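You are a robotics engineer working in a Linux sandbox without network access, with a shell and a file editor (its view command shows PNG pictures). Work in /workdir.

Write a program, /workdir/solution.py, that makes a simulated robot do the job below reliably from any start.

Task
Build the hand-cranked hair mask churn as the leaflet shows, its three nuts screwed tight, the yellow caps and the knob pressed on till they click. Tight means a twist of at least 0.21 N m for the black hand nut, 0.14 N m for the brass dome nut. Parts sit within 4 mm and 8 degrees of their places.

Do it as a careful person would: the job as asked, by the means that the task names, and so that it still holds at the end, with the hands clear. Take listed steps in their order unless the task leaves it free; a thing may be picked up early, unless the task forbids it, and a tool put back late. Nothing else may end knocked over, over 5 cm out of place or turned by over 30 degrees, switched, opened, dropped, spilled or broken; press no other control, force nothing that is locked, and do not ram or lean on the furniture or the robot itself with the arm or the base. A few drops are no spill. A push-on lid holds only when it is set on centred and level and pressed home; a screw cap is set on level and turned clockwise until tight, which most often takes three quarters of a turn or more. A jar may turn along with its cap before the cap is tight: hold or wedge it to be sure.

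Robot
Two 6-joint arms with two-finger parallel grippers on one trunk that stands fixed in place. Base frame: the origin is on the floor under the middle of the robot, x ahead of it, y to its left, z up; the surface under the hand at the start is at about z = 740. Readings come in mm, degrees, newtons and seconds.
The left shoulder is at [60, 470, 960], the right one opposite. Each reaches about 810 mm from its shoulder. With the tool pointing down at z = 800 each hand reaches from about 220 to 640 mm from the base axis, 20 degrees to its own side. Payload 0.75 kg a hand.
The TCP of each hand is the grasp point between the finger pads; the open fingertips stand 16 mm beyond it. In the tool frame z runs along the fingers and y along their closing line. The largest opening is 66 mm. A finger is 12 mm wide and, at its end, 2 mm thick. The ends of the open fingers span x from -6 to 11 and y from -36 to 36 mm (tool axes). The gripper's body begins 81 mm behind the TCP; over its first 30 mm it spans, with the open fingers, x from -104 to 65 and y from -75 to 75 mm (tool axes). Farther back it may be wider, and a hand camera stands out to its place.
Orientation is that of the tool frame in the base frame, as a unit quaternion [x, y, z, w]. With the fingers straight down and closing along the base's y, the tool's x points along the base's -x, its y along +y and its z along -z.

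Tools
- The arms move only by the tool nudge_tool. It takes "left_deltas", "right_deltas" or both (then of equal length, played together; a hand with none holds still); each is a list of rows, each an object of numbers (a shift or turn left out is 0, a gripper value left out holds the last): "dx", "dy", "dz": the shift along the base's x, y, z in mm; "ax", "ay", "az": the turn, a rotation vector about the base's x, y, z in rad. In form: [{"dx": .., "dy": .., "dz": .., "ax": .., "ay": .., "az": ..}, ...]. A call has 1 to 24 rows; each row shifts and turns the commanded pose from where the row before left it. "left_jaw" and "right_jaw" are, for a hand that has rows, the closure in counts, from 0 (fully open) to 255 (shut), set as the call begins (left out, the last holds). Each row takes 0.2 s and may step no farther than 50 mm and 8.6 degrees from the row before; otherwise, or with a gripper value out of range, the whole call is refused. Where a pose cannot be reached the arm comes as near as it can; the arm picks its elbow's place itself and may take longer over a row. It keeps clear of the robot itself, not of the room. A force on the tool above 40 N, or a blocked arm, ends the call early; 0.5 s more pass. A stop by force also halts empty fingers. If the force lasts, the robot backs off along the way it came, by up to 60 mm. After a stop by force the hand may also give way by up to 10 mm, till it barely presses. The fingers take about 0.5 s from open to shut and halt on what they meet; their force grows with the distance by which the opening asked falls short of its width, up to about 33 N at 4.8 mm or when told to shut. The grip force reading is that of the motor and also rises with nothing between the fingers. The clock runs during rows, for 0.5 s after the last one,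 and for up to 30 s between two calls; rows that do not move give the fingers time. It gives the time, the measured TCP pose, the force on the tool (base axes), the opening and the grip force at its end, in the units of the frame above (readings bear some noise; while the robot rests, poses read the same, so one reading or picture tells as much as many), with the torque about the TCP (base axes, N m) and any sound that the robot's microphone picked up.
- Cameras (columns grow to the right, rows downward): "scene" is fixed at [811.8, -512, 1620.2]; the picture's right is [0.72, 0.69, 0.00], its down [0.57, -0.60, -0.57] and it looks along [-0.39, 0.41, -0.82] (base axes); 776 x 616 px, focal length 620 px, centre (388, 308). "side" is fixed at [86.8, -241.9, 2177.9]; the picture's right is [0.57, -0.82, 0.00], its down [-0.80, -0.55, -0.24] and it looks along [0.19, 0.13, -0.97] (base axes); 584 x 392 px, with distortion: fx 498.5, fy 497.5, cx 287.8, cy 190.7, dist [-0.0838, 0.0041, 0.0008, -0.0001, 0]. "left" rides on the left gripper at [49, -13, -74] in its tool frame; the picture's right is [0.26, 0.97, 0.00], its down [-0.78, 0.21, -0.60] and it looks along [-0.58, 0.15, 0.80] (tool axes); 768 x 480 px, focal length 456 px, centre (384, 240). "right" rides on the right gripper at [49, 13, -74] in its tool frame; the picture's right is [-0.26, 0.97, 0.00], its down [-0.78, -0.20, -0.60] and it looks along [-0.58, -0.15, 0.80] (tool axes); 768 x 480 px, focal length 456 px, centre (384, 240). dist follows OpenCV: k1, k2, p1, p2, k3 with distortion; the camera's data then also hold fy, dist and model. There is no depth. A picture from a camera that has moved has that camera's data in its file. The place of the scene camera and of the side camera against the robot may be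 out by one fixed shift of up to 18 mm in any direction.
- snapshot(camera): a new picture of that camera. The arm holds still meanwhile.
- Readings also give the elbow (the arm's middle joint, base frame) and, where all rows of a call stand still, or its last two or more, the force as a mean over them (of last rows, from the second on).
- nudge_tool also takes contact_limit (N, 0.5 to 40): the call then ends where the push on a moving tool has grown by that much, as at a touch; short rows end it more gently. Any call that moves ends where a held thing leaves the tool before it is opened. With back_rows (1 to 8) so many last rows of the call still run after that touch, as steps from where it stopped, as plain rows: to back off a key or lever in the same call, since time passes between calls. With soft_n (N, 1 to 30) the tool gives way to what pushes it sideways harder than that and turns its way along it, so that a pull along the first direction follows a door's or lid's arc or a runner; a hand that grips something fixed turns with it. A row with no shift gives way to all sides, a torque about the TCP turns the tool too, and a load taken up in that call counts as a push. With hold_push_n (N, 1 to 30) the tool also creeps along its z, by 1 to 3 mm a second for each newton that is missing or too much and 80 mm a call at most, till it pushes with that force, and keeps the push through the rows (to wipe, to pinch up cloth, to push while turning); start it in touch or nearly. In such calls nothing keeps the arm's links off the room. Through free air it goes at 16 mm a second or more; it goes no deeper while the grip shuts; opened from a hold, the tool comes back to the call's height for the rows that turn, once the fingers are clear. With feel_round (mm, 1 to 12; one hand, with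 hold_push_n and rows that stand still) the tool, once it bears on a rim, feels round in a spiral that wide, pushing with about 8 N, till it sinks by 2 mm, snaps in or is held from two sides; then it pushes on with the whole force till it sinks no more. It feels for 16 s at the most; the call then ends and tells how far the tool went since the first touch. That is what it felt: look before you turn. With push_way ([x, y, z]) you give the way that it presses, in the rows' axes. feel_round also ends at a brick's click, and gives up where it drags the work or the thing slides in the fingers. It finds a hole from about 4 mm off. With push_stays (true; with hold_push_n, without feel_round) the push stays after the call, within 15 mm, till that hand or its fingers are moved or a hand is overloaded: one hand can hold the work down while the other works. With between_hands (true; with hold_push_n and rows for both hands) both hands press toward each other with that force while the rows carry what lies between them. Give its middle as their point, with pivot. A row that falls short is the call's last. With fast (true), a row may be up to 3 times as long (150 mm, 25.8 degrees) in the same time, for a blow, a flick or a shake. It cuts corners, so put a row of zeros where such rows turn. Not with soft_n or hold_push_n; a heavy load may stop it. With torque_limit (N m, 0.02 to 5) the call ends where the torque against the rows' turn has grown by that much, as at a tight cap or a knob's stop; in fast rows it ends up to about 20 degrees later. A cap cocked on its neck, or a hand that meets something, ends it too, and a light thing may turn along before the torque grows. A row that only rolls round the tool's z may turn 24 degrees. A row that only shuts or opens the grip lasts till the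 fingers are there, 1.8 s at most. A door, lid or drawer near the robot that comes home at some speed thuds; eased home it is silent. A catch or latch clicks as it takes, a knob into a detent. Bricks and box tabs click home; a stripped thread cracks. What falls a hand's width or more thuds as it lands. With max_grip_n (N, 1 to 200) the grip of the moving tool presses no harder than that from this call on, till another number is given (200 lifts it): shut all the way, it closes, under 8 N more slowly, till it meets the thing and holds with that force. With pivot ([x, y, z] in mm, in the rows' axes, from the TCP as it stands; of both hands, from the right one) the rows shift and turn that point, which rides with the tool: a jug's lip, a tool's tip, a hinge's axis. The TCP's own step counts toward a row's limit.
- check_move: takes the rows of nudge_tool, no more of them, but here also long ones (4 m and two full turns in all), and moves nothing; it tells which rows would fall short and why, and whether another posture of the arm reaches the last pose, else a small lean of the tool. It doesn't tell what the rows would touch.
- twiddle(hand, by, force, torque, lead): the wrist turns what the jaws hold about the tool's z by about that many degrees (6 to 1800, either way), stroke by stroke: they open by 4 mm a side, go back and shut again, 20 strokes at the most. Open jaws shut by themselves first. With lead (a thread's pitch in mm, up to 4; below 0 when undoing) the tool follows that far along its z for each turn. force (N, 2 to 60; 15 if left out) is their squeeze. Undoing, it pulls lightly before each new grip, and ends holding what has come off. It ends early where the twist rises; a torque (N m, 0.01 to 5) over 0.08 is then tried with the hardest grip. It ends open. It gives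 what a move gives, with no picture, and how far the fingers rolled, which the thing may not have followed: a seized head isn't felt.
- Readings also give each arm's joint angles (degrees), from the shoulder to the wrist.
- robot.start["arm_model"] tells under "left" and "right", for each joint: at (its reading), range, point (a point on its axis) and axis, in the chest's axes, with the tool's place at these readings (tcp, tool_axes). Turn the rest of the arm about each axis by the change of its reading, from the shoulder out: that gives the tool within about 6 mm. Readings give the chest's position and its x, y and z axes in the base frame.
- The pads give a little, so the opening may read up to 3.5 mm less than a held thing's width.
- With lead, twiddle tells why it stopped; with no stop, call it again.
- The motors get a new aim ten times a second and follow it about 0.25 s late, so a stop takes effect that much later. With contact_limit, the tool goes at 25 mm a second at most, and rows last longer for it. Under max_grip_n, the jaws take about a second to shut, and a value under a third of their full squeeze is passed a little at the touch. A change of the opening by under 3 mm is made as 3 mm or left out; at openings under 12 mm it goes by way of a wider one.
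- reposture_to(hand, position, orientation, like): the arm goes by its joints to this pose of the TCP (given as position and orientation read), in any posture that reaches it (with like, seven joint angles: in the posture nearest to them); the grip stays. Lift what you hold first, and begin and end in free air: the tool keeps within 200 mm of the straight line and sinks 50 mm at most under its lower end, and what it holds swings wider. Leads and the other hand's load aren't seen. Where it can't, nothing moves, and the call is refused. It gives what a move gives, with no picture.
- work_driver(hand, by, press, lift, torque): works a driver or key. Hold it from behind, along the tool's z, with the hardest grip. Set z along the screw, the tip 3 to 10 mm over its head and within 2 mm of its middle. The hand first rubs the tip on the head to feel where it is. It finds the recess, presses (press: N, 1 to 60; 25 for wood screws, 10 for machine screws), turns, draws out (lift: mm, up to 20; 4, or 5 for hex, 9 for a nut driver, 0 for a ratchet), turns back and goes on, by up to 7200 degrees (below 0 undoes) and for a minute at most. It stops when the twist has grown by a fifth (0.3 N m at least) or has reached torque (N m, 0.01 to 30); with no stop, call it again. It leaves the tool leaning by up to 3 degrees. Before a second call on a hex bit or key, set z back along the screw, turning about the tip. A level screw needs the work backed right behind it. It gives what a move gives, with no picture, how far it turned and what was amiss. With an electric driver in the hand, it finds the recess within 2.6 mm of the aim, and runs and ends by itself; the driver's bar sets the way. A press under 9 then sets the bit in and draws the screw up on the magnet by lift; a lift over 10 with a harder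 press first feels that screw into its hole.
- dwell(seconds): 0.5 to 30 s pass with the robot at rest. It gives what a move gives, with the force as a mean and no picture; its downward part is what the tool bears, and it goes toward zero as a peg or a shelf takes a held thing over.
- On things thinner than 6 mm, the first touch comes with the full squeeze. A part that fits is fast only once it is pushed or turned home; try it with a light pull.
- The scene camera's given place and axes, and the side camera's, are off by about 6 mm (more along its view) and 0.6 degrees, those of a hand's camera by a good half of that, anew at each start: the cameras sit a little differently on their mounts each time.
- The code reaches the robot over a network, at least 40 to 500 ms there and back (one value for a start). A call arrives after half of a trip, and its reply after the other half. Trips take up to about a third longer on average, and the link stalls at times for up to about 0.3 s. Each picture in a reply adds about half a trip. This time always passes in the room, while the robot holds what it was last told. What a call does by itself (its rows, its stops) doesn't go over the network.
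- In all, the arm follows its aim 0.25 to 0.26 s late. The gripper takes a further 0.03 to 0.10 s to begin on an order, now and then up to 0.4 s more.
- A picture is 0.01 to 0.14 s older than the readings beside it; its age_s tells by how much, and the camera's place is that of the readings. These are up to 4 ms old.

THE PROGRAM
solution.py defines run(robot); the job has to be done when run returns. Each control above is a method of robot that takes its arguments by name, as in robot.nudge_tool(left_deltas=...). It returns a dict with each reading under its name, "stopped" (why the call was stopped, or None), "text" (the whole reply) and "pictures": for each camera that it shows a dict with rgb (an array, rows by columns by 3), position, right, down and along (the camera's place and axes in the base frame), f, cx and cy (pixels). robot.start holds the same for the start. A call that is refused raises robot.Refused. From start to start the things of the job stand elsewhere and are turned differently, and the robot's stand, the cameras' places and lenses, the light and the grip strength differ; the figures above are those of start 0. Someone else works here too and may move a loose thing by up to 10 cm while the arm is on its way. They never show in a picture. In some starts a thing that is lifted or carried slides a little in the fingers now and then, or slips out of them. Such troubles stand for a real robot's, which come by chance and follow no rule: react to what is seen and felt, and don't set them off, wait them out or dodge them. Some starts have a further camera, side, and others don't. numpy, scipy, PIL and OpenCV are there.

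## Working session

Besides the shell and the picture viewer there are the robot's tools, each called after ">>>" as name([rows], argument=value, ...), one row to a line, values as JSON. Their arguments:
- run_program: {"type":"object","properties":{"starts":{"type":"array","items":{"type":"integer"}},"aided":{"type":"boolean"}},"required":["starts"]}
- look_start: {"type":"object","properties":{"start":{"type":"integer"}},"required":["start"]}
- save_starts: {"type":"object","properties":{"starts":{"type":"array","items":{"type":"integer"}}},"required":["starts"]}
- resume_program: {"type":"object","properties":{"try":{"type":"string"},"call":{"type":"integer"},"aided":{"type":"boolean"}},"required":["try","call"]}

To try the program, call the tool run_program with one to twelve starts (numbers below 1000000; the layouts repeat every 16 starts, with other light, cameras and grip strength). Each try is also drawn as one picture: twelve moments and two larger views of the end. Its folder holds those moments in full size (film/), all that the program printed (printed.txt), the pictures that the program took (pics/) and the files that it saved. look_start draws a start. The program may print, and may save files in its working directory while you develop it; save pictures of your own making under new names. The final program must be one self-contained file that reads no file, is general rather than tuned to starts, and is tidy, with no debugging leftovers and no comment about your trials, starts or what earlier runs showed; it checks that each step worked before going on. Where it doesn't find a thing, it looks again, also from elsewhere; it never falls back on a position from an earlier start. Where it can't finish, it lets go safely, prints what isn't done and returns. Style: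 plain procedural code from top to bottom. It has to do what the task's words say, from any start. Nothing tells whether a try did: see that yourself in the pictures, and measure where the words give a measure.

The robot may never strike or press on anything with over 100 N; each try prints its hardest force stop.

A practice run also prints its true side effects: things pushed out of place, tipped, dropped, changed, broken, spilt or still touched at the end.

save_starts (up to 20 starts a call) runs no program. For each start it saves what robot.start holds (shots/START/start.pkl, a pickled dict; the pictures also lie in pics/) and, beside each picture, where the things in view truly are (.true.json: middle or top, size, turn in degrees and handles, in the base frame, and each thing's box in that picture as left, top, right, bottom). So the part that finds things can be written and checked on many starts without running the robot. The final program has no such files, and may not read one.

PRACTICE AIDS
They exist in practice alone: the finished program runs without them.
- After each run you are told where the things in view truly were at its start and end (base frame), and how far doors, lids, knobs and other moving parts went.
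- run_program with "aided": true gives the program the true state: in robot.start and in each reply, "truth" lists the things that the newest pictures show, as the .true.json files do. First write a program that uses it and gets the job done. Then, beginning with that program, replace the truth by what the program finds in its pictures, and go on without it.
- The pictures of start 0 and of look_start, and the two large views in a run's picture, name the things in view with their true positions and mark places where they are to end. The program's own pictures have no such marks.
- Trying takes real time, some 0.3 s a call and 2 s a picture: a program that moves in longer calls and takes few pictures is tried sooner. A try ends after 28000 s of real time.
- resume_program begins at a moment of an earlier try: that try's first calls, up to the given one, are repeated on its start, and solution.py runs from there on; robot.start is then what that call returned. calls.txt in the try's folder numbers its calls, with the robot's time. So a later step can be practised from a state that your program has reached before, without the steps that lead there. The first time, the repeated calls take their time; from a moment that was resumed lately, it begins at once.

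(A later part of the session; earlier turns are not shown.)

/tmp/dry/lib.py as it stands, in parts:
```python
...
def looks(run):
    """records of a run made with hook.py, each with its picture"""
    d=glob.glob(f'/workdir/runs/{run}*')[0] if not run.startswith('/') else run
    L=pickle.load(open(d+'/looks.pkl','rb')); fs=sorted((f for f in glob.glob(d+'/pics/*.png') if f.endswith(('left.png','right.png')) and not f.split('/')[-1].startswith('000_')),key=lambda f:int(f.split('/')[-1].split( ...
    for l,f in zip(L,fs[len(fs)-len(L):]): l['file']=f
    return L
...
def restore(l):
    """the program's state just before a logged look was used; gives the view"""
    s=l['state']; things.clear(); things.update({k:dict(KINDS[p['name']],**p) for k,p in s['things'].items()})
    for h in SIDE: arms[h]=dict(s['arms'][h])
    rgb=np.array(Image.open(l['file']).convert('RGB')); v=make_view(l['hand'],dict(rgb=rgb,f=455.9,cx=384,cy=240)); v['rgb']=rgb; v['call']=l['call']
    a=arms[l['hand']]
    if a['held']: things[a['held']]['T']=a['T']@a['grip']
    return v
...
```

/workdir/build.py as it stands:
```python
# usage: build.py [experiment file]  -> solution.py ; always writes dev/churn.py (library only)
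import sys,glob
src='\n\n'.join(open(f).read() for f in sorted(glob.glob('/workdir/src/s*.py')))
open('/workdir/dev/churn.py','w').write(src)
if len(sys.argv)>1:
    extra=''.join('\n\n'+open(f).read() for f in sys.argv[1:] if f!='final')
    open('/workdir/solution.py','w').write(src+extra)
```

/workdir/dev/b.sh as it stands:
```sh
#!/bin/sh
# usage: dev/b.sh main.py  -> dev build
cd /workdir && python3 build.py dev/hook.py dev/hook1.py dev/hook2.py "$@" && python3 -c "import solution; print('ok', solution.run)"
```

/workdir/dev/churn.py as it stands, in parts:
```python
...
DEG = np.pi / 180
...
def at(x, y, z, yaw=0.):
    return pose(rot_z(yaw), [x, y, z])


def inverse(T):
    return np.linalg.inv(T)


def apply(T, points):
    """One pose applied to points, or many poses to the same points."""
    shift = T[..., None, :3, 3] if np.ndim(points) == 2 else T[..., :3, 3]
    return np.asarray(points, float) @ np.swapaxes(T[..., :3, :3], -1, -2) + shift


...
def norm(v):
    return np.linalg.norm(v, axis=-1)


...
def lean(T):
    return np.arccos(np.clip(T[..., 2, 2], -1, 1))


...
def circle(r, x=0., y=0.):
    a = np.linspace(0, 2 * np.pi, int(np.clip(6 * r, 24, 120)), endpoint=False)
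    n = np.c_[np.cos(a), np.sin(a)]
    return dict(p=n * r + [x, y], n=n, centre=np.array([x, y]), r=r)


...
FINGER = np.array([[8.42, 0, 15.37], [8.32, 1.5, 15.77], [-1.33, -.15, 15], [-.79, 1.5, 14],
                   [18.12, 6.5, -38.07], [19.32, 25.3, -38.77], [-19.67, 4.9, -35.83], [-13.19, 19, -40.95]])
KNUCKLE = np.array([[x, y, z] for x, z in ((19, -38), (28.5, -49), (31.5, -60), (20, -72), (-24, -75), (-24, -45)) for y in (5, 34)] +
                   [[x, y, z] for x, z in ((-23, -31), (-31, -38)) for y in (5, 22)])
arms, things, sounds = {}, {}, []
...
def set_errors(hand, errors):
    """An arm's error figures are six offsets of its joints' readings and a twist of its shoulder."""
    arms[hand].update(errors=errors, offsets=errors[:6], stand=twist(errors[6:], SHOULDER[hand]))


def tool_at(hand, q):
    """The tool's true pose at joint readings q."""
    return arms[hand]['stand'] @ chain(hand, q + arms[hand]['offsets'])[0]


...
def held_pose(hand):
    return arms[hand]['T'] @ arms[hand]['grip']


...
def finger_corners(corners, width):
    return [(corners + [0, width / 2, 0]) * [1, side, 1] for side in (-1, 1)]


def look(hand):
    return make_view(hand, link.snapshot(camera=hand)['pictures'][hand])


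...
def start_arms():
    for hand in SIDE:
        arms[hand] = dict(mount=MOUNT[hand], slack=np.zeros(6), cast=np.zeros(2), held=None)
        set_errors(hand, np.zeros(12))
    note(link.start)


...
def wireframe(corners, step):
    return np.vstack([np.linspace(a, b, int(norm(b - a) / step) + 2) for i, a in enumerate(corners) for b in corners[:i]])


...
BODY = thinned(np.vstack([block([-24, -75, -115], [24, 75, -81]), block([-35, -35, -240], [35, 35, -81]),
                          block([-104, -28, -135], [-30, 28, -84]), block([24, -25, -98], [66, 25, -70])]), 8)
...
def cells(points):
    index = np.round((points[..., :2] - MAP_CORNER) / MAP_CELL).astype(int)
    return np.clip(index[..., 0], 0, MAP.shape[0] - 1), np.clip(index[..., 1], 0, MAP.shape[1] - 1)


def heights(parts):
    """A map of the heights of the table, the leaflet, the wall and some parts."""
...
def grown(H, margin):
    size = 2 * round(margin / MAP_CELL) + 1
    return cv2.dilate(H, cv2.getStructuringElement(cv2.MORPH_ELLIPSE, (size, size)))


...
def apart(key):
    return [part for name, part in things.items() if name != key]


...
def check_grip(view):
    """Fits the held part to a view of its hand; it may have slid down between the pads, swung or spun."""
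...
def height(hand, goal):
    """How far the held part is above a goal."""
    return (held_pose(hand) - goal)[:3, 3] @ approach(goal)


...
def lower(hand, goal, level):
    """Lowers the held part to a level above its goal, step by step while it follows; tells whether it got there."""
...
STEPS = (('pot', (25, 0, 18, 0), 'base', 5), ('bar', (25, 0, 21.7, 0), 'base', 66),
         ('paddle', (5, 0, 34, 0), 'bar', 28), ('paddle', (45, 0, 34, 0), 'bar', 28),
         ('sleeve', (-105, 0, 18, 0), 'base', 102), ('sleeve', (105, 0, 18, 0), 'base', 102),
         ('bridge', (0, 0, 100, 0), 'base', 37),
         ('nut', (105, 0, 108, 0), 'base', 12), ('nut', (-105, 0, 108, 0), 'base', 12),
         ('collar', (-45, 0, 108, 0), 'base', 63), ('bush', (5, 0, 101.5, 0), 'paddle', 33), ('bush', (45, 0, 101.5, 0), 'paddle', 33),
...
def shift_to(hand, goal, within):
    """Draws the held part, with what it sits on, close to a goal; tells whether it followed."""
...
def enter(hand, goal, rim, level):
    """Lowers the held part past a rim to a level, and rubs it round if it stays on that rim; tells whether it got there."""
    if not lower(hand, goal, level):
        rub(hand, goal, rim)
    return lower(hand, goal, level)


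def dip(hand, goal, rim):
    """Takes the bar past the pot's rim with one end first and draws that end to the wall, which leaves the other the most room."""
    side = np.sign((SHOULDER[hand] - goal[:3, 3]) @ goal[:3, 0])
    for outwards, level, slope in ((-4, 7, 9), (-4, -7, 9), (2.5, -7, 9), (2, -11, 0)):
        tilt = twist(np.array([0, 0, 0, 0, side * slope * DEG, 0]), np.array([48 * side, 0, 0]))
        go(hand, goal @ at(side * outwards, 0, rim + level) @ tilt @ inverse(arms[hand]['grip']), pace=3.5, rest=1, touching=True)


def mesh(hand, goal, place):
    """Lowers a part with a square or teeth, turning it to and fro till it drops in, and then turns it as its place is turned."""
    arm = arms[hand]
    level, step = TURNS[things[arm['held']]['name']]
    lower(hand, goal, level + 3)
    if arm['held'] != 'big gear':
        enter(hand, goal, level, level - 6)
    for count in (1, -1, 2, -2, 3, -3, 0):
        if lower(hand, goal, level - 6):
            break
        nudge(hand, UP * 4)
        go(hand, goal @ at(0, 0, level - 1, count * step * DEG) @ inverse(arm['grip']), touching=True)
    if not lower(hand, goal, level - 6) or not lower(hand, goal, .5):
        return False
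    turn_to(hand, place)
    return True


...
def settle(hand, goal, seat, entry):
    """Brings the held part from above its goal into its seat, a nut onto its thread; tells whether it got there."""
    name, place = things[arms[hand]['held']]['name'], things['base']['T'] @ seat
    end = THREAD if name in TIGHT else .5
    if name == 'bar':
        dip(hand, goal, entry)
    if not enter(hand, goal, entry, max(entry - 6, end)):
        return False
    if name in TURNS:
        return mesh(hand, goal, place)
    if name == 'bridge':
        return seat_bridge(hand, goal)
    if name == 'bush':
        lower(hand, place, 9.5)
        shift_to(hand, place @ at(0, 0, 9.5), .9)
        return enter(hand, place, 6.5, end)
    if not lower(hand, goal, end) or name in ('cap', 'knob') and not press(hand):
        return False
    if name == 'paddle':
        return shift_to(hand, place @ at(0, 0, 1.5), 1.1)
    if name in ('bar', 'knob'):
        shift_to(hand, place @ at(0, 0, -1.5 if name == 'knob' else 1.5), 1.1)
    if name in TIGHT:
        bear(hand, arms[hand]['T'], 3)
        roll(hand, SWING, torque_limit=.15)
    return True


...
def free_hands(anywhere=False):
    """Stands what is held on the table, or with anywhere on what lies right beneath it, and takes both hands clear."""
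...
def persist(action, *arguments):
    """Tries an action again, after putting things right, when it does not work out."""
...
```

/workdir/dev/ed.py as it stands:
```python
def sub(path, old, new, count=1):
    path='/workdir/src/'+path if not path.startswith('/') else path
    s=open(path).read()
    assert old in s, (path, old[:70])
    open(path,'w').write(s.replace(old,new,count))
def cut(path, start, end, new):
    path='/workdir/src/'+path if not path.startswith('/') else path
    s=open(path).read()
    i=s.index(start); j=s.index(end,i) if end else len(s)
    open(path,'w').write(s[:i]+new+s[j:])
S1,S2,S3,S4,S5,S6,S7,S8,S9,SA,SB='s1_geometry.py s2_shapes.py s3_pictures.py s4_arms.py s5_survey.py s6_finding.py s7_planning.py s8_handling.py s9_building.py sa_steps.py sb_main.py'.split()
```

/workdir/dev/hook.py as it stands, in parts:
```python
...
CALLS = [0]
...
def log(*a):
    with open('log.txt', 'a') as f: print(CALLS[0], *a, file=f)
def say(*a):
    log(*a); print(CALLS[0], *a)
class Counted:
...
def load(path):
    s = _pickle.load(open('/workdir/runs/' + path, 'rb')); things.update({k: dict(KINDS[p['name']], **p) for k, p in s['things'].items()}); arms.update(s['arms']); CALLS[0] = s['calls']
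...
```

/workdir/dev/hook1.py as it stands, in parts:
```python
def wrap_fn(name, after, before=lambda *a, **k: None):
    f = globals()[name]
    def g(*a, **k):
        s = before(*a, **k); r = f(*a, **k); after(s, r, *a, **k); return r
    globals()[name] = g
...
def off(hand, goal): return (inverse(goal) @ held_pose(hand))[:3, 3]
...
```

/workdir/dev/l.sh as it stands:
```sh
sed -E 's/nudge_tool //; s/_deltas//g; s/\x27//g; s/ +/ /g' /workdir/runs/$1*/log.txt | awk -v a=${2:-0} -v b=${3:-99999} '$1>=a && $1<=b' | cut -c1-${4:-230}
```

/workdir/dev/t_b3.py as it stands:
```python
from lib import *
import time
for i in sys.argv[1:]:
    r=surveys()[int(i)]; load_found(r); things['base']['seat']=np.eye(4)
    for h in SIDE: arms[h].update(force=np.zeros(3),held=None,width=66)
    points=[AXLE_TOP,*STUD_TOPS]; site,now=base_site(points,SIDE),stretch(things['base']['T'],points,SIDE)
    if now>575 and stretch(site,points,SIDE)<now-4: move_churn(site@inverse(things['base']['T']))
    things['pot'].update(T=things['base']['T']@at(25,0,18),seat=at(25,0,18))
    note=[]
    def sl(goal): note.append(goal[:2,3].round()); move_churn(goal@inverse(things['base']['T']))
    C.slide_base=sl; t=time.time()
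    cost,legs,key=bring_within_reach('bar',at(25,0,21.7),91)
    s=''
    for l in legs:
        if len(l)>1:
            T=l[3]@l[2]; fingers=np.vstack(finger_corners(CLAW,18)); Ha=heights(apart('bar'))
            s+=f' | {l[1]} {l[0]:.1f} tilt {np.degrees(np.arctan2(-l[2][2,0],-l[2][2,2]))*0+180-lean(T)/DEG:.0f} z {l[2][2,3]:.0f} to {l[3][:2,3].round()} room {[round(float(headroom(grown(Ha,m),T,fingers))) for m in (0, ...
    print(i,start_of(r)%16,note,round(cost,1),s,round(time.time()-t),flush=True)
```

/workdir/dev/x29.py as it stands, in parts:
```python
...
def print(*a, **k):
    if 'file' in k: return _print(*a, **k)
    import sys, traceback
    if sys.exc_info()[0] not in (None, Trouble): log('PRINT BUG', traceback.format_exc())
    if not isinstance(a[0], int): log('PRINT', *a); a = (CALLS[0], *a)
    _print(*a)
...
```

```bash
cd /workdir; sh dev/l.sh 045_start48 110 232 200
```

```text
110 {left: 6} t=258 l p=[400.6 -31.6 897. ] F=[0.5 0.1 1.6] w=4.6 g=32.7 
111 grip True (np.float64(0.79), 224) [ 0.3 0.2 -0.5] [-0.2 0.2 -0.2]
111 churn True (np.float64(0.78), 270) [ 1.2 -0.5 -0.6] [-0.1 -0. 0.4] z -0.1
112 {left: 9} t=264 l p=[459.7 -45.5 901.7] F=[-6.1 7.3 -1.7] w=4.6 g=32.7 
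113 {left: 11} t=267 l p=[460.3 -44.2 881.3] F=[-6.1 7.6 -1.3] w=4.6 g=32.8 
114 {left: 14} t=270 l p=[462.3 -44.6 886.6] F=[-7. 8.8 -0.6] w=4.6 g=32.5 
115 {left: 12} t=274 l p=[463.5 -46.2 889.9] F=[ 1.2 -1.6 2.7] w=4.6 g=33.0 
116 {left: 12} t=277 l p=[462.5 -45.6 885.1] F=[-5.9 8. 0.1] w=4.6 g=32.7 
116 hover 74 [ 0.1 0.9 72.7]
117 grip True (np.float64(0.75), 226) [-0.1 0.1 0.3] [ 0. -0.2 0. ]
117 churn True (np.float64(0.45), 284) [ 0.2 0.4 -0.1] [ 0. -0. -0.] z -0.3
118 {left: 12} t=283 l p=[459.6 -45.4 888.2] F=[-3.3 4.5 0. ] w=4.6 g=32.8 
119 {left: 12} t=286 l p=[463.1 -44.8 887.1] F=[-0.5 -0.1 0.6] w=4.6 g=33.1 
120 {left: 12} t=289 l p=[463. -45.1 886. ] F=[ 1.4 -0.8 0.7] w=4.6 g=32.7 
121 {left: 12} t=292 l p=[462. -43.9 883.7] F=[ 1.5 -2.8 2.3] w=4.6 g=32.9 
122 {left: 12} t=295 l p=[462.4 -45.3 886.2] F=[ 2.3 -1.5 1. ] w=4.6 g=33.0 
122 hover 74 [ 0.4 0.5 74.2]
123 grip True (np.float64(0.75), 224) [-0. -0. -0.] [ 0. -0. -0.]
123 churn True (np.float64(0.7), 283) [-0.6 0. 0.1] [0. 0. 0.] z -0.2
124 {left: 12} t=301 l p=[462. -44.2 886.1] F=[-1.9 2.6 0.8] w=4.6 g=33.0 
124 hover 74 [-0.7 0.5 73.6]
125 grip True (np.float64(0.76), 224) [ 0. -0. -0.] [-0. -0. -0.]
125 churn True (np.float64(0.71), 283) [-0.5 0.2 -0.3] [ 0. 0. -0.] z -0.5
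126 {left: 12} t=307 l p=[460.1 -45.1 886.2] F=[ 0.9 -1.9 1.7] w=4.6 g=33.1 
126 hover 74 [-0. -0.4 74.3]
127 grip True (np.float64(0.75), 224) [-0. -0. 0.] [-0. -0. 0.]
127 churn True (np.float64(0.7), 281) [0.1 0.2 0.2] [ 0. -0. -0.] z -0.3
127 aimed bar left [ 0.1 -0.5 74.1] mine [ 24.8 0.6 115.8] yaw 179.8 tilt 0.3 true [ 25. -0.4 116. ] yaw -180.0 tilt 1 z [ 95. 136.] | host | cam [36. 49.6 89.9]
128 {left: 9} t=312 l p=[460.2 -43.2 896.5] F=[ 7.5 -9.7 -1.3] w=4.6 g=32.7 
129 {left: 6} t=315 l p=[459.5 -41.2 877.9] F=[-4.5 4.2 -0.1] w=4.6 g=32.5 
130 {left: 3} t=316 l p=[458.4 -37.9 883. ] F=[ 7.5 -9.3 -1.9] w=4.6 g=32.6 
131 {left: 9} t=318 l p=[460.8 -43.7 869.9] F=[-6. 8.8 -0.4] w=4.6 g=32.4 
131 dip [-1. 0. 58.] [-6. 8.8 -0.4]
131 lower 60 True [-1. 0. 58.] [-6. 8.8 -0.4]
131 lower 60 True [-1. 0. 58.] [-6. 8.8 -0.4]
132 {left: 4} t=320 l p=[461.4 -44.8 861.2] F=[ 1. -0.5 1.8] w=4.6 g=33.2 
133 {left: 4} t=322 l p=[461.3 -44.5 852.1] F=[ 1.4 -1. 1.3] w=4.6 g=33.4 
134 {left: 4} t=323 l p=[460. -43.7 841.4] F=[ 1.5 -3.1 1.3] w=4.6 g=32.8 
135 {left: 4} t=325 l p=[459.8 -43.6 831.9] F=[-3. 3.1 1.6] w=4.6 g=33.2 
136 {left: 4} t=326 l p=[459.6 -43.3 821.3] F=[-2.1 2.1 1.5] w=4.6 g=33.4 
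137 {left: 4} t=328 l p=[463.8 -45.8 818.3] F=[-2. 3.2 2.2] w=4.6 g=33.1 
138 {left: 4} t=329 l p=[461.6 -45.3 812.6] F=[ 2.2 -3.2 6.3] w=4.6 g=32.9 
138 lower 0.5 True [0.3 1.5 0.4] [ 2.2 -3.2 6.3]
139 {left: 2} t=330 l p=[460.2 -45.1 814.2] F=[-7.1 8.2 1.2] w=4.6 g=33.1 
139 shifted [-0.2 -0.7 0.4]
139 SETTLE 0 0 True [-0.2 -0.7 1.9]
140 {left: 12} t=333 l p=[460.7 -45.2 893.4] F=[ 1.9 -2.1 -3.6] w=4.6 g=32.7 
141 {left: 2} t=335 l p=[460.7 -45. 920.3] F=[ 0.9 -1. -3.1] w=4.6 g=32.2 
142 {left: 10} t=337 l p=[398.1 -34.2 898.9] F=[ 5.2 -9.3 -0.6] w=4.6 g=33.4 
143 grip True (np.float64(0.79), 225) [ 0.1 0. -0.2] [0. 0.2 0.1]
143 churn True (np.float64(0.81), 233) [ 0.6 -0.3 -0. ] [-0.1 0.1 0.3] z -0.3
144 {left: 10} t=343 l p=[462.9 -47.9 902.2] F=[-7.4 8.4 -1.7] w=4.6 g=33.0 
145 {left: 12} t=346 l p=[461.6 -47.8 883.5] F=[0.8 0.3 2.1] w=4.6 g=32.7 
145 hover 74 [ 0.4 -0.3 71.3]
146 grip True (np.float64(0.76), 226) [-0.1 0.1 0.3] [ 0.1 -0.1 0. ]
146 churn True (np.float64(0.69), 287) [-0.7 0.7 -0.3] [ 0. 0. -0.] z -0.6
147 {left: 12} t=352 l p=[459.1 -47.5 882.6] F=[-6.9 8.6 -1.2] w=4.6 g=32.6 
148 {left: 12} t=355 l p=[462.6 -45.3 889.4] F=[-2.1 2.1 1. ] w=4.6 g=33.4 
149 {left: 12} t=358 l p=[461. -45.5 886.1] F=[-2.2 1.7 0.9] w=4.6 g=32.6 
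149 hover 74 [-0.9 0. 74.4]
150 grip True (np.float64(0.76), 226) [ 0. -0. -0.] [-0. -0. -0.1]
150 churn True (np.float64(0.7), 286) [-0.1 -0.3 0.5] [-0. 0. 0.] z -0.1
151 {left: 12} t=364 l p=[462.3 -46.3 886.4] F=[-2.6 3.4 1.2] w=4.6 g=33.4 
152 {left: 12} t=367 l p=[459.1 -46.9 887.4] F=[-1.2 2. 0.7] w=4.6 g=33.0 
153 {left: 12} t=370 l p=[460.6 -48.4 883.3] F=[ 2.5 -2.7 0.6] w=4.6 g=33.1 
154 {left: 12} t=373 l p=[460. -46. 883.7] F=[ 2.4 -0.9 0.4] w=4.6 g=33.1 
155 {left: 12} t=376 l p=[460.9 -47.1 886.8] F=[-3.3 5.1 -0.5] w=4.6 g=33.5 
155 hover 74 [ 0.3 0. 74.3]
156 grip True (np.float64(0.77), 227) [-0. 0. 0.1] [-0.1 -0.1 0. ]
156 churn True (np.float64(0.7), 275) [-0.2 0.1 -0.1] [-0. 0. -0.] z -0.2
156 aimed bar left [ 0.4 0.2 74.4] mine [ 22.4 -0.2 116.1] yaw -179.8 tilt 0.1 true [ 23. -0.4 116. ] yaw -179.0 tilt 0 z [ 96. 136.] | host | cam [36. 49.7 90. ]
157 {left: 9} t=381 l p=[460.1 -43.3 897.1] F=[ 7.6 -9. -1.2] w=4.6 g=33.6 
158 {left: 6} t=383 l p=[460.1 -44.2 882.9] F=[ 0.8 -0.5 1.9] w=4.6 g=32.7 
159 {left: 4} t=385 l p=[460.1 -37.9 883.5] F=[ 7.1 -8.4 -1.4] w=4.6 g=32.9 
160 {left: 9} t=387 l p=[461. -44. 869.8] F=[-7.2 8.2 -0.3] w=4.6 g=33.6 
160 dip [-2.8 0.8 57.7] [-7.2 8.2 -0.3]
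160 lower 60 True [-2.8 0.8 57.7] [-7.2 8.2 -0.3]
160 lower 60 True [-2.8 0.8 57.7] [-7.2 8.2 -0.3]
161 {left: 4} t=389 l p=[460.2 -44.2 861.9] F=[-1.9 3.1 1.5] w=4.6 g=33.1 
162 {left: 4} t=390 l p=[461.3 -44.1 851.5] F=[ 1.2 -2.1 0.9] w=4.6 g=33.3 
163 {left: 4} t=392 l p=[461. -44.4 844.3] F=[-0.3 -0.4 1.9] w=4.6 g=32.8 
164 {left: 4} t=393 l p=[460.6 -44.2 836.3] F=[ 0.3 -0.8 1.9] w=4.6 g=33.3 
165 {left: 4} t=395 l p=[462.2 -45.1 830.9] F=[-1.9 2.6 2.1] w=4.6 g=33.3 
166 {left: 4} t=396 l p=[461.2 -43.8 821.6] F=[-0.9 -0.2 1.1] w=4.6 g=33.0 
167 {left: 4} t=398 l p=[460.5 -43.7 814.3] F=[0. 0.9 1.7] w=4.6 g=32.6 
167 lower 0.5 True [-3.5 0.5 1.8] [0. 0.9 1.7]
168 {left: 2} t=399 l p=[459.7 -44.1 814.2] F=[-4.9 5.8 -0.5] w=4.6 g=32.9 
168 shifted [-0.6 -0.5 0.4]
168 SETTLE 2.2 0 True [-2.8 -0.5 1.9]
169 {left: 12} t=402 l p=[460.9 -43.7 896.7] F=[ 1.4 -1.5 -3.3] w=4.6 g=32.8 
170 {left: 9} t=405 l p=[397.8 -31.2 897.4] F=[ 6.8 -8.9 -1. ] w=4.6 g=33.4 
171 grip True (np.float64(0.8), 224) [ 0.1 -0.1 -0.2] [-0.1 0.1 -0.2]
171 churn True (np.float64(0.76), 273) [0.9 0.9 0.3] [0.1 0. 0.2] z 0.1
172 {left: 9} t=410 l p=[461.5 -40. 903.5] F=[-6.4 8.2 -1.6] w=4.6 g=33.3 
173 {left: 11} t=413 l p=[460.2 -42.1 882.6] F=[ 0. -0.7 1.1] w=4.6 g=33.3 
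174 {left: 12} t=416 l p=[461.2 -41.7 886.2] F=[-3. 3.4 0.5] w=4.6 g=32.9 
174 hover 74 [-0.2 -0.3 73.6]
175 grip True (np.float64(0.76), 224) [-0. 0. 0.1] [-0. -0.1 -0.1]
175 churn True (np.float64(0.54), 285) [-0.6 -0.2 -0.1] [ 0. 0. -0.] z -0.0
175 aimed bar left [-0.4 0.4 73.6] mine [ 27.6 -0.3 115.3] yaw 179.9 tilt 0.2 true [ 28. -0.5 116. ] yaw -180.0 tilt 0 z [ 95. 136.] | host | cam [36.2 49.3 90. ]
176 {left: 9} t=422 l p=[461.5 -39.1 897.9] F=[ 7.8 -8.8 -1.3] w=4.6 g=33.2 
177 {left: 6} t=423 l p=[460.9 -39.2 882.7] F=[ 0.5 -1.8 2.4] w=4.6 g=33.4 
178 {left: 3} t=425 l p=[458.4 -35.9 884.5] F=[ 7.3 -8.9 -1.6] w=4.6 g=33.2 
179 {left: 9} t=427 l p=[460.1 -42.9 871.5] F=[-6.3 7.7 -1.5] w=4.6 g=33.4 
179 dip [ 1.1 -0.7 59.2] [-6.3 7.7 -1.5]
179 lower 60 True [ 1.1 -0.7 59.2] [-6.3 7.7 -1.5]
179 lower 60 True [ 1.1 -0.7 59.2] [-6.3 7.7 -1.5]
180 {left: 4} t=429 l p=[460.9 -43.3 865.2] F=[-0.1 -0.5 1.2] w=4.6 g=32.9 
181 {left: 4} t=430 l p=[460.6 -42.9 856.8] F=[ 1.3 -0.5 2.3] w=4.6 g=33.2 
182 {left: 4} t=432 l p=[461.1 -43.3 849.7] F=[ 0.2 -0.5 1.2] w=4.6 g=32.6 
183 {left: 4} t=433 l p=[460.1 -43.9 842. ] F=[ 0.5 -1.9 2. ] w=4.6 g=32.8 
184 {left: 4} t=435 l p=[460.3 -43.2 834.6] F=[ 0.6 -1.2 2.2] w=4.6 g=33.5 
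185 {left: 4} t=436 l p=[458. -43. 824.6] F=[-6. 5.3 0.3] w=4.6 g=33.1 
186 {left: 4} t=438 l p=[459.3 -44.6 817.7] F=[-5.5 6.2 0.5] w=4.6 g=33.1 
187 {left: 3} t=439 l p=[459.8 -44.5 815.6] F=[-6.8 6.8 1.7] w=4.6 g=32.6 
188 {left: 3} t=441 l p=[460.6 -43.4 812.9] F=[-1.7 3.1 3. ] w=4.6 g=32.9 
188 lower 0.5 True [1. 0.7 0.3] [-1.7 3.1 3. ]
189 {left: 2} t=442 l p=[461.2 -44.7 816.7] F=[-7.2 8.2 0.5] w=4.6 g=32.6 
189 shifted [-0. 0.5 2.8]
189 SETTLE -2.2 0 True [2.2 0.5 4.3]
190 {left: 12} t=445 l p=[463.9 -44.6 896.6] F=[ 1.8 -2.5 -3.8] w=4.6 g=33.0 
191 {left: 9} t=447 l p=[399.1 -35.2 900.2] F=[ 6.8 -9.9 -0.5] w=4.6 g=33.7 
192 grip True (np.float64(0.78), 224) [-0.1 -0. 0.1] [ 0.1 -0.2 0.2]
192 churn True (np.float64(0.84), 205) [-0.2 0.5 -0.2] [ 0. -0. 0.1] z -0.3
193 {left: 9} t=453 l p=[463.1 -41.5 904. ] F=[-6.9 8.3 -1.7] w=4.6 g=32.7 
194 {left: 11} t=456 l p=[463.3 -43.8 881.6] F=[ 1.7 -0.9 1.7] w=4.6 g=33.0 
195 {left: 14} t=459 l p=[463.3 -41. 885.6] F=[-1.9 4. 0.6] w=4.6 g=32.6 
196 {left: 12} t=462 l p=[463.4 -42.4 881.9] F=[-6.6 8. -0.5] w=4.6 g=32.9 
197 {left: 12} t=465 l p=[463.8 -43.7 883.6] F=[ 2.2 -2.8 0.3] w=4.6 g=32.5 
197 hover 74 [ 0.4 0.2 71.4]
198 grip True (np.float64(0.79), 224) [-0. 0.1 0.1] [-0.1 -0.1 -0. ]
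198 churn True (np.float64(0.63), 283) [-0. -0.3 0.3] [-0. 0. 0.] z -0.0
198 aimed bar left [ 0.1 0.4 71.1] mine [ 24.9 -2.9 112.8] yaw -179.9 tilt 0.1 true [ 25.9 -3.5 113. ] yaw -179.0 tilt 0 z [ 92. 133.] | host | cam [35.9 49.1 90.4]
199 {left: 9} t=470 l p=[462.2 -42.2 900. ] F=[ 7.9 -10.2 -1.7] w=4.6 g=33.0 
200 {left: 7} t=472 l p=[462.4 -41.3 885.3] F=[ 1.2 -0.6 2.1] w=4.6 g=32.5 
201 {left: 4} t=474 l p=[464.7 -34. 888.8] F=[ 5. -7.4 -2.8] w=4.6 g=33.2 
202 {left: 9} t=477 l p=[465.3 -42.2 876.6] F=[-6.8 8.7 2.1] w=4.6 g=33.1 
202 dip [-0.7 2.5 64. ] [-6.8 8.7 2.1]
203 {left: 3} t=478 l p=[465. -42.1 876.3] F=[-0.9 1.4 2.6] w=4.6 g=33.0 
204 {left: 3} t=479 l p=[465.6 -42.6 876.1] F=[ 1.4 -2.1 4. ] w=4.6 g=33.2 
205 {left: 4} t=481 l p=[466.1 -43.2 875.7] F=[ 1.1 -1.3 3.9] w=4.6 g=32.8 
206 {left: 5} t=482 l p=[465.8 -43.7 873.1] F=[ 1.8 -2.3 3.6] w=4.6 g=32.8 
206 lower 60 True [ 0.5 3.9 60.2] [ 1.8 -2.3 3.6]
206 lower 60 True [ 0.5 3.9 60.2] [ 1.8 -2.3 3.6]
207 {left: 4} t=484 l p=[466.6 -45. 871.1] F=[-0.3 0.5 3.6] w=4.6 g=32.9 
208 {left: 5} t=486 l p=[465.5 -45.6 865.9] F=[ 2.3 -3.9 3.7] w=4.6 g=32.4 
209 {left: 4} t=487 l p=[465.2 -45.6 865.1] F=[ 1.1 -3.4 4.1] w=4.6 g=33.2 
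209 lower 0.5 False [ 2.7 4. 52.3] [ 1.1 -3.4 4.1]
209 SETTLE 0 2.5 False [ 2.7 4. 52.3]
210 {left: 4} t=489 l p=[466. -44.1 899.1] F=[ 2.7 -3.1 -3.8] w=4.6 g=32.7 
211 {left: 8} t=491 l p=[398.3 -33.2 899.4] F=[ 5.9 -8.8 -1.2] w=4.6 g=33.1 
212 grip True (np.float64(0.72), 257) [ 3.8 1.3 -7.8] [ 2.4 15.4 3.5]
212 churn True (np.float64(0.76), 256) [-0. -0.2 0.3] [-0. -0. 0.1] z 0.3
213 {left: 2} t=495 l p=[397.7 -33.4 927.6] F=[ 1.4 -0.8 -3.9] w=4.6 g=32.9 
214 {left: 7} t=497 l p=[458.8 -42.8 898.1] F=[-3.2 3. 0.4] w=4.6 g=33.3 
215 {left: 11} t=500 l p=[458.6 -42.2 887.5] F=[-0.7 0.9 0.9] w=4.6 g=32.7 
216 {left: 12} t=503 l p=[456. -42. 881.1] F=[-0.5 0.7 0.8] w=4.6 g=32.6 
217 {left: 12} t=506 l p=[457.9 -42.3 886.5] F=[0.5 0.7 1.7] w=4.6 g=33.1 
217 hover 74 [-0. 0.2 74.6]
218 grip True (np.float64(0.79), 258) [ 0.1 0. -0.3] [-0.1 -0.1 0.2]
218 churn True (np.float64(0.46), 210) [-0.3 0.4 -0.3] [-0. 0. 0.] z 0.0
218 aimed bar left [ 0.2 0.4 75.1] mine [ 24.8 -0.2 116.8] yaw -179.8 tilt 0.5 true [ 26. -0.5 117. ] yaw -179.0 tilt 0 z [ 97. 137.] | host | cam [42.8 61. 68.4]
219 {left: 10} t=511 l p=[456.9 -39.9 894.2] F=[ 5.7 -6.6 -2.3] w=4.6 g=33.2 
220 {left: 6} t=513 l p=[457.6 -40.2 879.7] F=[-1.1 -0.3 2.1] w=4.6 g=32.9 
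221 {left: 4} t=515 l p=[455.2 -35.5 880.6] F=[ 6.2 -7.6 -3.1] w=4.6 g=32.7 
222 {left: 10} t=518 l p=[456.4 -41.4 866.4] F=[-4.8 4.9 -0.5] w=4.6 g=32.6 
222 dip [-0.7 -1.1 55.3] [-4.8 4.9 -0.5]
222 lower 60 True [-0.7 -1.1 55.3] [-4.8 4.9 -0.5]
222 lower 60 True [-0.7 -1.1 55.3] [-4.8 4.9 -0.5]
223 {left: 4} t=519 l p=[455.3 -41.7 855.2] F=[-2.4 1.1 1.5] w=4.6 g=32.7 
224 {left: 4} t=521 l p=[455.4 -42.6 844.7] F=[-0.2 0.1 1.9] w=4.6 g=32.5 
225 {left: 4} t=522 l p=[455.9 -43. 834.8] F=[-0.2 -0.1 2.4] w=4.6 g=33.2 
226 {left: 4} t=524 l p=[456. -42.8 826.5] F=[0. 0.4 0.5] w=4.6 g=33.2 
227 {left: 4} t=525 l p=[455.4 -42.3 817.8] F=[0.5 0. 3. ] w=4.6 g=33.3 
228 {left: 3} t=526 l p=[456.2 -42.9 817.7] F=[-4.6 5.5 10.1] w=4.6 g=33.0 
228 lower 0.5 False [ 0.5 -1.1 6.4] [-4.6 5.5 10.1]
228 SETTLE 0 0 False [ 0.5 -1.1 6.4]
229 {left: 12} t=530 l p=[457.2 -43.6 891.6] F=[ 0.4 -0.8 -3.4] w=4.6 g=32.9 
230 {left: 2} t=531 l p=[456.7 -42.9 918.1] F=[ 0.8 -1.7 -4.3] w=4.6 g=33.1 
231 {left: 24} t=537 l p=[ 367.9 190.7 1003.7] F=[-3.4 2.3 -0.8] w=4.6 g=33.3 
232 {left: 19} t=541 l p=[380.9 130.3 844.4] F=[-3.5 3.7 1.2] w=4.6 g=33.1 
```

```bash
cd /workdir/dev; export OMP_NUM_THREADS=1; sed -n 60,100p lib.py; cat t_foul.py | head -40; grep -h "plan bar" ../runs/045*/log.txt
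```

```text
def surveys(): return sorted(glob.glob('/workdir/runs/012_*')+glob.glob('/workdir/runs/013_*'),key=lambda r:int(r.split('start')[1])%16)
def start_of(r): return int(r.split('start')[1])
def true_parts(start,flat=True):
    out=[]
    for t in truth(start):
        k=KINDS[NAME[t['name']]]
        if t['tilt']>0.5 and flat: continue
        R=rot_z((t['yaw']+180*(k['name'] in('base','bridge')))*DEG); c=np.array(t['centre']); p=c-R@k['middle']; p[2]=t['foot_top_z'][0]; out.append(dict(k,T=pose(R,p),tilt=t['tilt'],centre=c))
    s=[t for t in truth(start) if t['name']=='black sleeve'][0]['centre']
    return [dict(KINDS['mat'],T=at(s[0]+48,s[1]-350,748,np.pi/2),tilt=0)]+out
def load_survey(r,tags=('survey',)):
    reset(); L=[l for l in looks(r) if l['tag'] in tags]; V=[view_of(l) for l in L]
    for h in SIDE: measure_mount(h,[v for v in V if v['hand']==h and v['tag']=='survey'])
    return [view_of(l) for l in L]
def load_found(r,skip=()):
    V=load_survey(r); things.clear()
    for h,c in pickle.load(open(r+'/cal.pkl','rb')).items(): arms[h].update(c); set_errors(h,c['errors'])
    for v in V: aim_view(v)
    for k,(n,T) in pickle.load(open(r+'/found.pkl','rb')).items():
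        if n not in skip: things[k]=dict(KINDS[n],T=T)
    return V
def restore(l):
    """the program's state just before a logged look was used; gives the view"""
    s=l['state']; things.clear(); things.update({k:dict(KINDS[p['name']],**p) for k,p in s['things'].items()})
    for h in SIDE: arms[h]=dict(s['arms'][h])
    rgb=np.array(Image.open(l['file']).convert('RGB')); v=make_view(l['hand'],dict(rgb=rgb,f=455.9,cx=384,cy=240)); v['rgb']=rgb; v['call']=l['call']
    a=arms[l['hand']]
    if a['held']: things[a['held']]['T']=a['T']@a['grip']
    return v
def view_at(run,call): return restore([l for l in looks(run) if l['call']==call][0])
from lib import *
# room of the hand at the seat for each last 'grip' look of a step, from logged states
for run in sys.argv[1:]:
    L=looks(run); last=None
    for l in L:
        s=l['state']; h=l['hand']; a=s['arms'][h]
        if not a['held']: continue
        things.clear(); things.update({k:dict(KINDS[p['name']],**p) for k,p in s['things'].items()}); arms.update({k:dict(v) for k,v in s['arms'].items()})
        key=a['held']; name=things[key]['name']; P=inverse(things['base']['T'])@held_pose(h)
        seats=[at(*st[1][:3]) for st in STEPS if st[0]==name and norm(P[:2,3]-st[1][:2])<5]
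        if not seats: continue
        goal=things['base']['T']@seats[0]@at(0,0,0,heading(P)); T=goal@inverse(a['grip']); H=heights(apart(key))
        F=np.vstack(finger_corners(CLAW,a['width'])); Fo=np.vstack(finger_corners(CLAW,opening(name)))
        t=f"{key} tilt {np.degrees(np.arctan2(-inverse(a['grip'])[2,0],-inverse(a['grip'])[2,2])):.0f} claw {headroom(H,T,F):.0f} open {headroom(H,T,Fo):.0f} body {headroom(H,T,BODY):.0f} | grown claw {headroom(grown(H,2),T,F):.0f} body {headroom(grown(H,4),T,BODY):.0f} {headroom(grown(H,8),T,BODY):.0f}"
        if t!=last and (last is None or not last.startswith(key+' tilt') or key.startswith('gear')): print(run,l['call'],t)
        last=t
99 plan bar [465.4 -52.1] 3.4 [('left', np.float64(3.4), 'tilt', 25, array([465. , -27.1, 770.2]))]
114 plan bar [455.2 -21. ] 5.0 [('left', np.float64(5.0), 'tilt', -10, array([455.4,   4. , 769.4]))]
```

```bash
cd /workdir/dev; export OMP_NUM_THREADS=1; cat > t_k2.py <<'E'
from lib import *
def moves(run):
    f=open(glob.glob(f'/workdir/runs/{run}*')[0]+'/moves.pkl','rb'); out=[]
    while True:
        try: out.append(pickle.load(f))
        except EOFError: return out
for run,look_call,calls in (('045_start63',135,(146,147,148)),('045_start48',218,(227,228)),('045_start48',127,(138,)),('045_start48',175,(188,))):
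    l=[l for l in looks(run) if l['call']>=look_call][1]; l0=[l for l in looks(run) if l['call']==look_call][0]; restore(l)
    pot=things['pot']; h='left'; set_errors(h,arms[h]['errors'])
    for m in moves(run):
        if m['call'] in calls:
            T=tool_at(h,m['q1']); P=inverse(pot['T'])@T
            pts=np.vstack(finger_corners(np.vstack([wireframe(FINGER,1),wireframe(KNUCKLE,1)]),6)); W=apply(P,pts)
            d=np.hypot(np.maximum(np.abs(norm(W[:,:2])-52.5)-1.5,0),np.maximum(W[:,2]-70,0)); k=d.argmin()
            B=apply(inverse(things['base']['T'])@T,BODY); Hh=heights(apart('bar')); Wb=apply(T,BODY); e=Wb[:,2]-grown(Hh,4)[cells(Wb)]
            ring=apply(inverse(P),np.c_[circle(52.5)['p'],np.full(120,70)]); near=ring[norm(ring-[0,0,-45]).argsort()[:1]]
            print(run,m['call'],'bar z',(inverse(things['base']['T'])@T@arms[h]['grip'])[:3,3],'claw dist',d.min().round(1),pts[k].round(),'body',e.min().round(),BODY[e.argmin()].round(),'F',m['F'],'M',m['M'])
            if m['call']==calls[-1]: print(ring[(np.abs(ring[:,0])<45)&(np.abs(ring[:,1])<50)][::3].round().tolist())
E
python3 t_k2.py
```

```text
045_start63 146 bar z [24.36 -1.7  29.96] claw dist 7.1 [-15.  -7. -24.] body 24.0 [-35. -15. -81.] F [0.3, -0.5, 1.5] M [0.13, 0.08, -0.02]
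045_start63 147 bar z [24.19 -1.12 25.83] claw dist 5.1 [-23.  22. -31.] body 20.0 [-35. -15. -81.] F [-0.8, 1.4, 5.8] M [0.3, 0.11, 0.0]
045_start63 148 bar z [24.17 -1.41 25.85] claw dist 5.0 [-23.  22. -31.] body 20.0 [-35. -15. -81.] F [-6.4, 5.2, 4.9] M [0.27, -0.07, 0.04]
[[43.0, -44.0, -13.0], [35.0, -46.0, -14.0], [27.0, -46.0, -16.0], [19.0, -46.0, -17.0], [11.0, -44.0, -19.0], [4.0, -41.0, -20.0], [-3.0, -37.0, -22.0], [-9.0, -32.0, -23.0], [-15.0, -25.0, -24.0], [-19.0, -18.0, -25.0], [-22.0, -11.0, -25.0], [-24.0, -3.0, -26.0], [-25.0, 5.0, -26.0], [-24.0, 14.0, -26.0], [-23.0, 22.0, -26.0], [-19.0, 29.0, -25.0], [-15.0, 36.0, -25.0], [-10.0, 43.0, -24.0], [-4.0, 48.0, -22.0]]
045_start48 227 bar z [25.17  2.02 28.39] claw dist 0.0 [ 19. -33. -38.] body -1.0 [ 24.  54. -81.] F [0.5, 0.0, 3.0] M [0.16, 0.09, -0.06]
045_start48 228 bar z [24.49  1.12 28.13] claw dist 0.0 [ 19. -34. -38.] body -2.0 [ 24.  54. -81.] F [-4.6, 5.5, 10.1] M [0.34, 0.46, -0.04]
[[-38.0, 35.0, 9.0], [-35.0, 43.0, 6.0], [-31.0, 49.0, 3.0], [29.0, 46.0, -47.0], [33.0, 39.0, -50.0], [35.0, 32.0, -53.0], [37.0, 24.0, -54.0], [38.0, 16.0, -55.0], [38.0, 7.0, -55.0], [37.0, -1.0, -54.0], [35.0, -8.0, -52.0], [32.0, -16.0, -50.0], [29.0, -22.0, -47.0], [24.0, -28.0, -43.0], [19.0, -33.0, -38.0], [13.0, -37.0, -34.0], [7.0, -39.0, -28.0], [1.0, -40.0, -23.0], [-5.0, -40.0, -18.0], [-11.0, -39.0, -13.0], [-17.0, -36.0, -8.0], [-23.0, -32.0, -3.0], [-28.0, -27.0, 1.0], [-32.0, -21.0, 5.0], [-36.0, -15.0, 8.0], [-39.0, -7.0, 10.0], [-41.0, 1.0, 12.0], [-42.0, 9.0, 13.0], [-42.0, 17.0, 13.0], [-41.0, 25.0, 12.0], [-39.0, 33.0, 10.0]]
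045_start48 138 bar z [24.66 -1.49 22.14] claw dist 4.4 [ 19. -37. -38.] body 21.0 [ 45. -15. -70.] F [2.2, -3.2, 6.3] M [0.1, 0.16, -0.03]
[[-35.0, 35.0, -8.0], [-31.0, 42.0, -10.0], [-26.0, 48.0, -12.0], [38.0, 48.0, -43.0], [43.0, 42.0, -45.0], [43.0, -24.0, -45.0], [37.0, -30.0, -43.0], [31.0, -35.0, -40.0], [25.0, -39.0, -37.0], [18.0, -42.0, -33.0], [11.0, -43.0, -30.0], [3.0, -43.0, -26.0], [-4.0, -42.0, -23.0], [-11.0, -40.0, -19.0], [-18.0, -36.0, -16.0], [-24.0, -32.0, -13.0], [-29.0, -26.0, -11.0], [-34.0, -19.0, -8.0], [-38.0, -12.0, -7.0], [-40.0, -4.0, -6.0], [-41.0, 4.0, -5.0], [-41.0, 12.0, -5.0], [-40.0, 20.0, -5.0], [-38.0, 28.0, -6.0]]
045_start48 188 bar z [26.19 -0.7  21.97] claw dist 3.4 [ 19. -37. -38.] body 21.0 [ 45.  -5. -70.] F [-1.7, 3.1, 3.0] M [-0.06, -0.01, 0.01]
[[-36.0, 36.0, -8.0], [-32.0, 43.0, -10.0], [-27.0, 49.0, -12.0], [38.0, 46.0, -43.0], [43.0, 40.0, -45.0], [42.0, -22.0, -45.0], [38.0, -28.0, -43.0], [32.0, -33.0, -41.0], [25.0, -38.0, -38.0], [19.0, -41.0, -34.0], [11.0, -42.0, -31.0], [4.0, -43.0, -27.0], [-4.0, -42.0, -24.0], [-11.0, -40.0, -20.0], [-18.0, -37.0, -17.0], [-24.0, -33.0, -14.0], [-30.0, -27.0, -11.0], [-34.0, -21.0, -9.0], [-38.0, -14.0, -7.0], [-41.0, -6.0, -6.0], [-42.0, 2.0, -5.0], [-43.0, 10.0, -5.0], [-42.0, 18.0, -5.0], [-40.0, 26.0, -6.0], [-38.0, 34.0, -7.0]]
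```

```bash
cd /workdir/dev; export OMP_NUM_THREADS=1; cat > /tmp/e.py <<'E'
import sys; sys.path.insert(0,'/workdir/dev')
from ed import *
cut(SA,'def dip(','def mesh(','''def sink(hand, goal, rim):
    """Lowers the bar into the pot; tells whether it got close to the bottom. An end that hangs on the rim shows by its swing."""
    grip = arms[hand]['grip']
    enter(hand, goal, rim, rim - 8)
    check_grip(look(hand))
    if lean(inverse(grip) @ arms[hand]['grip']) > 2.2 * DEG or height(hand, goal) > rim - 3:
        return False
    if lower(hand, goal, .5):
        shift_to(hand, goal @ at(0, 0, 1.5), 1.1)
    return height(hand, goal) < 8


''')
sub(SA,"""        dip(hand, goal, entry)
""","""        return sink(hand, goal, entry)
""")
sub(SA,"""    if name in ('bar', 'knob'):
        shift_to(hand, place @ at(0, 0, -1.5 if name == 'knob' else 1.5), 1.1)
""","""    if name == 'knob':
        shift_to(hand, place @ at(0, 0, -1.5), 1.1)
""")
sub(S4,"for x, z in ((-23, -31), (-31, -38)) for y in (5, 22)]","for x, z in ((-23, -26), (-31, -38)) for y in (5, 22)]")
E
python3 /tmp/e.py; python3 ../build.py; python3 t_b3.py 0 1 2 3 4 5 6 7 > /tmp/b1.txt & python3 t_b3.py 8 9 10 11 12 13 14 15 > /tmp/b2.txt; wait; cat /tmp/b1.txt /tmp/b2.txt
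cat > x30.py <<'E'
_print = print
def print(*a, **k):
    if 'file' in k: return _print(*a, **k)
    import sys, traceback
    if sys.exc_info()[0] not in (None, Trouble): log('PRINT BUG', traceback.format_exc())
    if not isinstance(a[0], int): log('PRINT', *a); a = (CALLS[0], *a)
    _print(*a)
ERRORS = []
_aim = aim
def aim(hand, host, seat, entry):
    x, y = ERRORS.pop(0) if ERRORS else (0, 0); say('AIM', x, y)
    return _aim(hand, host, seat @ at(x, y, 0), entry) @ at(-x, -y, 0)
def _a(_, r, hand, goal, rim): say('SINK', r, off(hand, goal), round(lean(inverse(goal) @ held_pose(hand)) / DEG, 1))
wrap_fn('sink', _a)
def run(r):
    global link
    import os, traceback
    link = Counted(r); start_arms(); persist(survey); persist(centre_base); persist(install, *STEPS[0])
    ERRORS.extend([(3.5, 0), (-3.5, 0)] if int(os.getcwd().split('start')[1]) % 2 else [(-3.5, 0), (3, 0)])
    persist(install, *STEPS[1]); say('bar done')
    free_hands()
E
cd ..; sh dev/b.sh dev/x30.py
```

```text
0 0 [] 3.5  | left 3.5 tilt 25 z 43 to [466. -26.] room [4, 4, 4, 3, 3] 0
1 1 [] 3.2  | left 3.2 tilt 20 z 39 to [458.  -1.] room [2, 1, 1, -3, -6] 0
2 2 [] 1.9  | left 1.9 tilt 25 z 43 to [460.   3.] room [4, 4, 4, 3, 3] 0
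3 3 [] 3.7  | left 3.7 tilt 25 z 43 to [516.  15.] room [4, 4, 3, -2, -5] 0
4 4 [] 2.3  | left 2.3 tilt 25 z 43 to [464. -14.] room [4, 4, 4, 3, 0] 0
5 4 [] 2.2  | left 2.2 tilt 25 z 43 to [463. -14.] room [5, 4, 4, 4, 3] 0
6 5 [] 2.2  | left 2.2 tilt 20 z 39 to [461.   1.] room [2, 1, 1, -3, -6] 0
7 6 [] 2.2  | left 2.2 tilt 25 z 43 to [461.  -4.] room [4, 4, 4, 4, 3] 0
8 7 [] 4.9  | left 4.9 tilt 30 z 43 to [508. -15.] room [2, 1, 1, 0, -3] 0
9 8 [] 2.7  | left 2.7 tilt 25 z 43 to [463. -20.] room [5, 4, 4, 4, 3] 0
10 9 [] 2.6  | left 2.6 tilt 20 z 39 to [424. -14.] room [2, 2, 1, -5, -6] 0
11 10 [] 3.3  | left 3.3 tilt 20 z 39 to [463. -14.] room [2, 2, 1, -5, -6] 0
12 11 [] 4.6  | left 4.6 tilt 25 z 43 to [482. -13.] room [4, 4, 4, 3, 0] 0
13 13 [] 1.3  | left 1.3 tilt 20 z 39 to [463.  17.] room [3, 2, 1, -2, -6] 0
14 14 [] 3.7  | left 3.7 tilt 25 z 43 to [462. -15.] room [4, 4, 4, 4, 3] 0
15 15 [] 6.3  | left 1.1 tilt 10 z 38 to [460. 336.] room [23, 23, 23, 23, 23] | left 2.3 tilt 20 z 39 to [462.  -2.] room [2, 2, 1, -5, -6] 5
ok <function run at 0x7f94d5f005e0>
```

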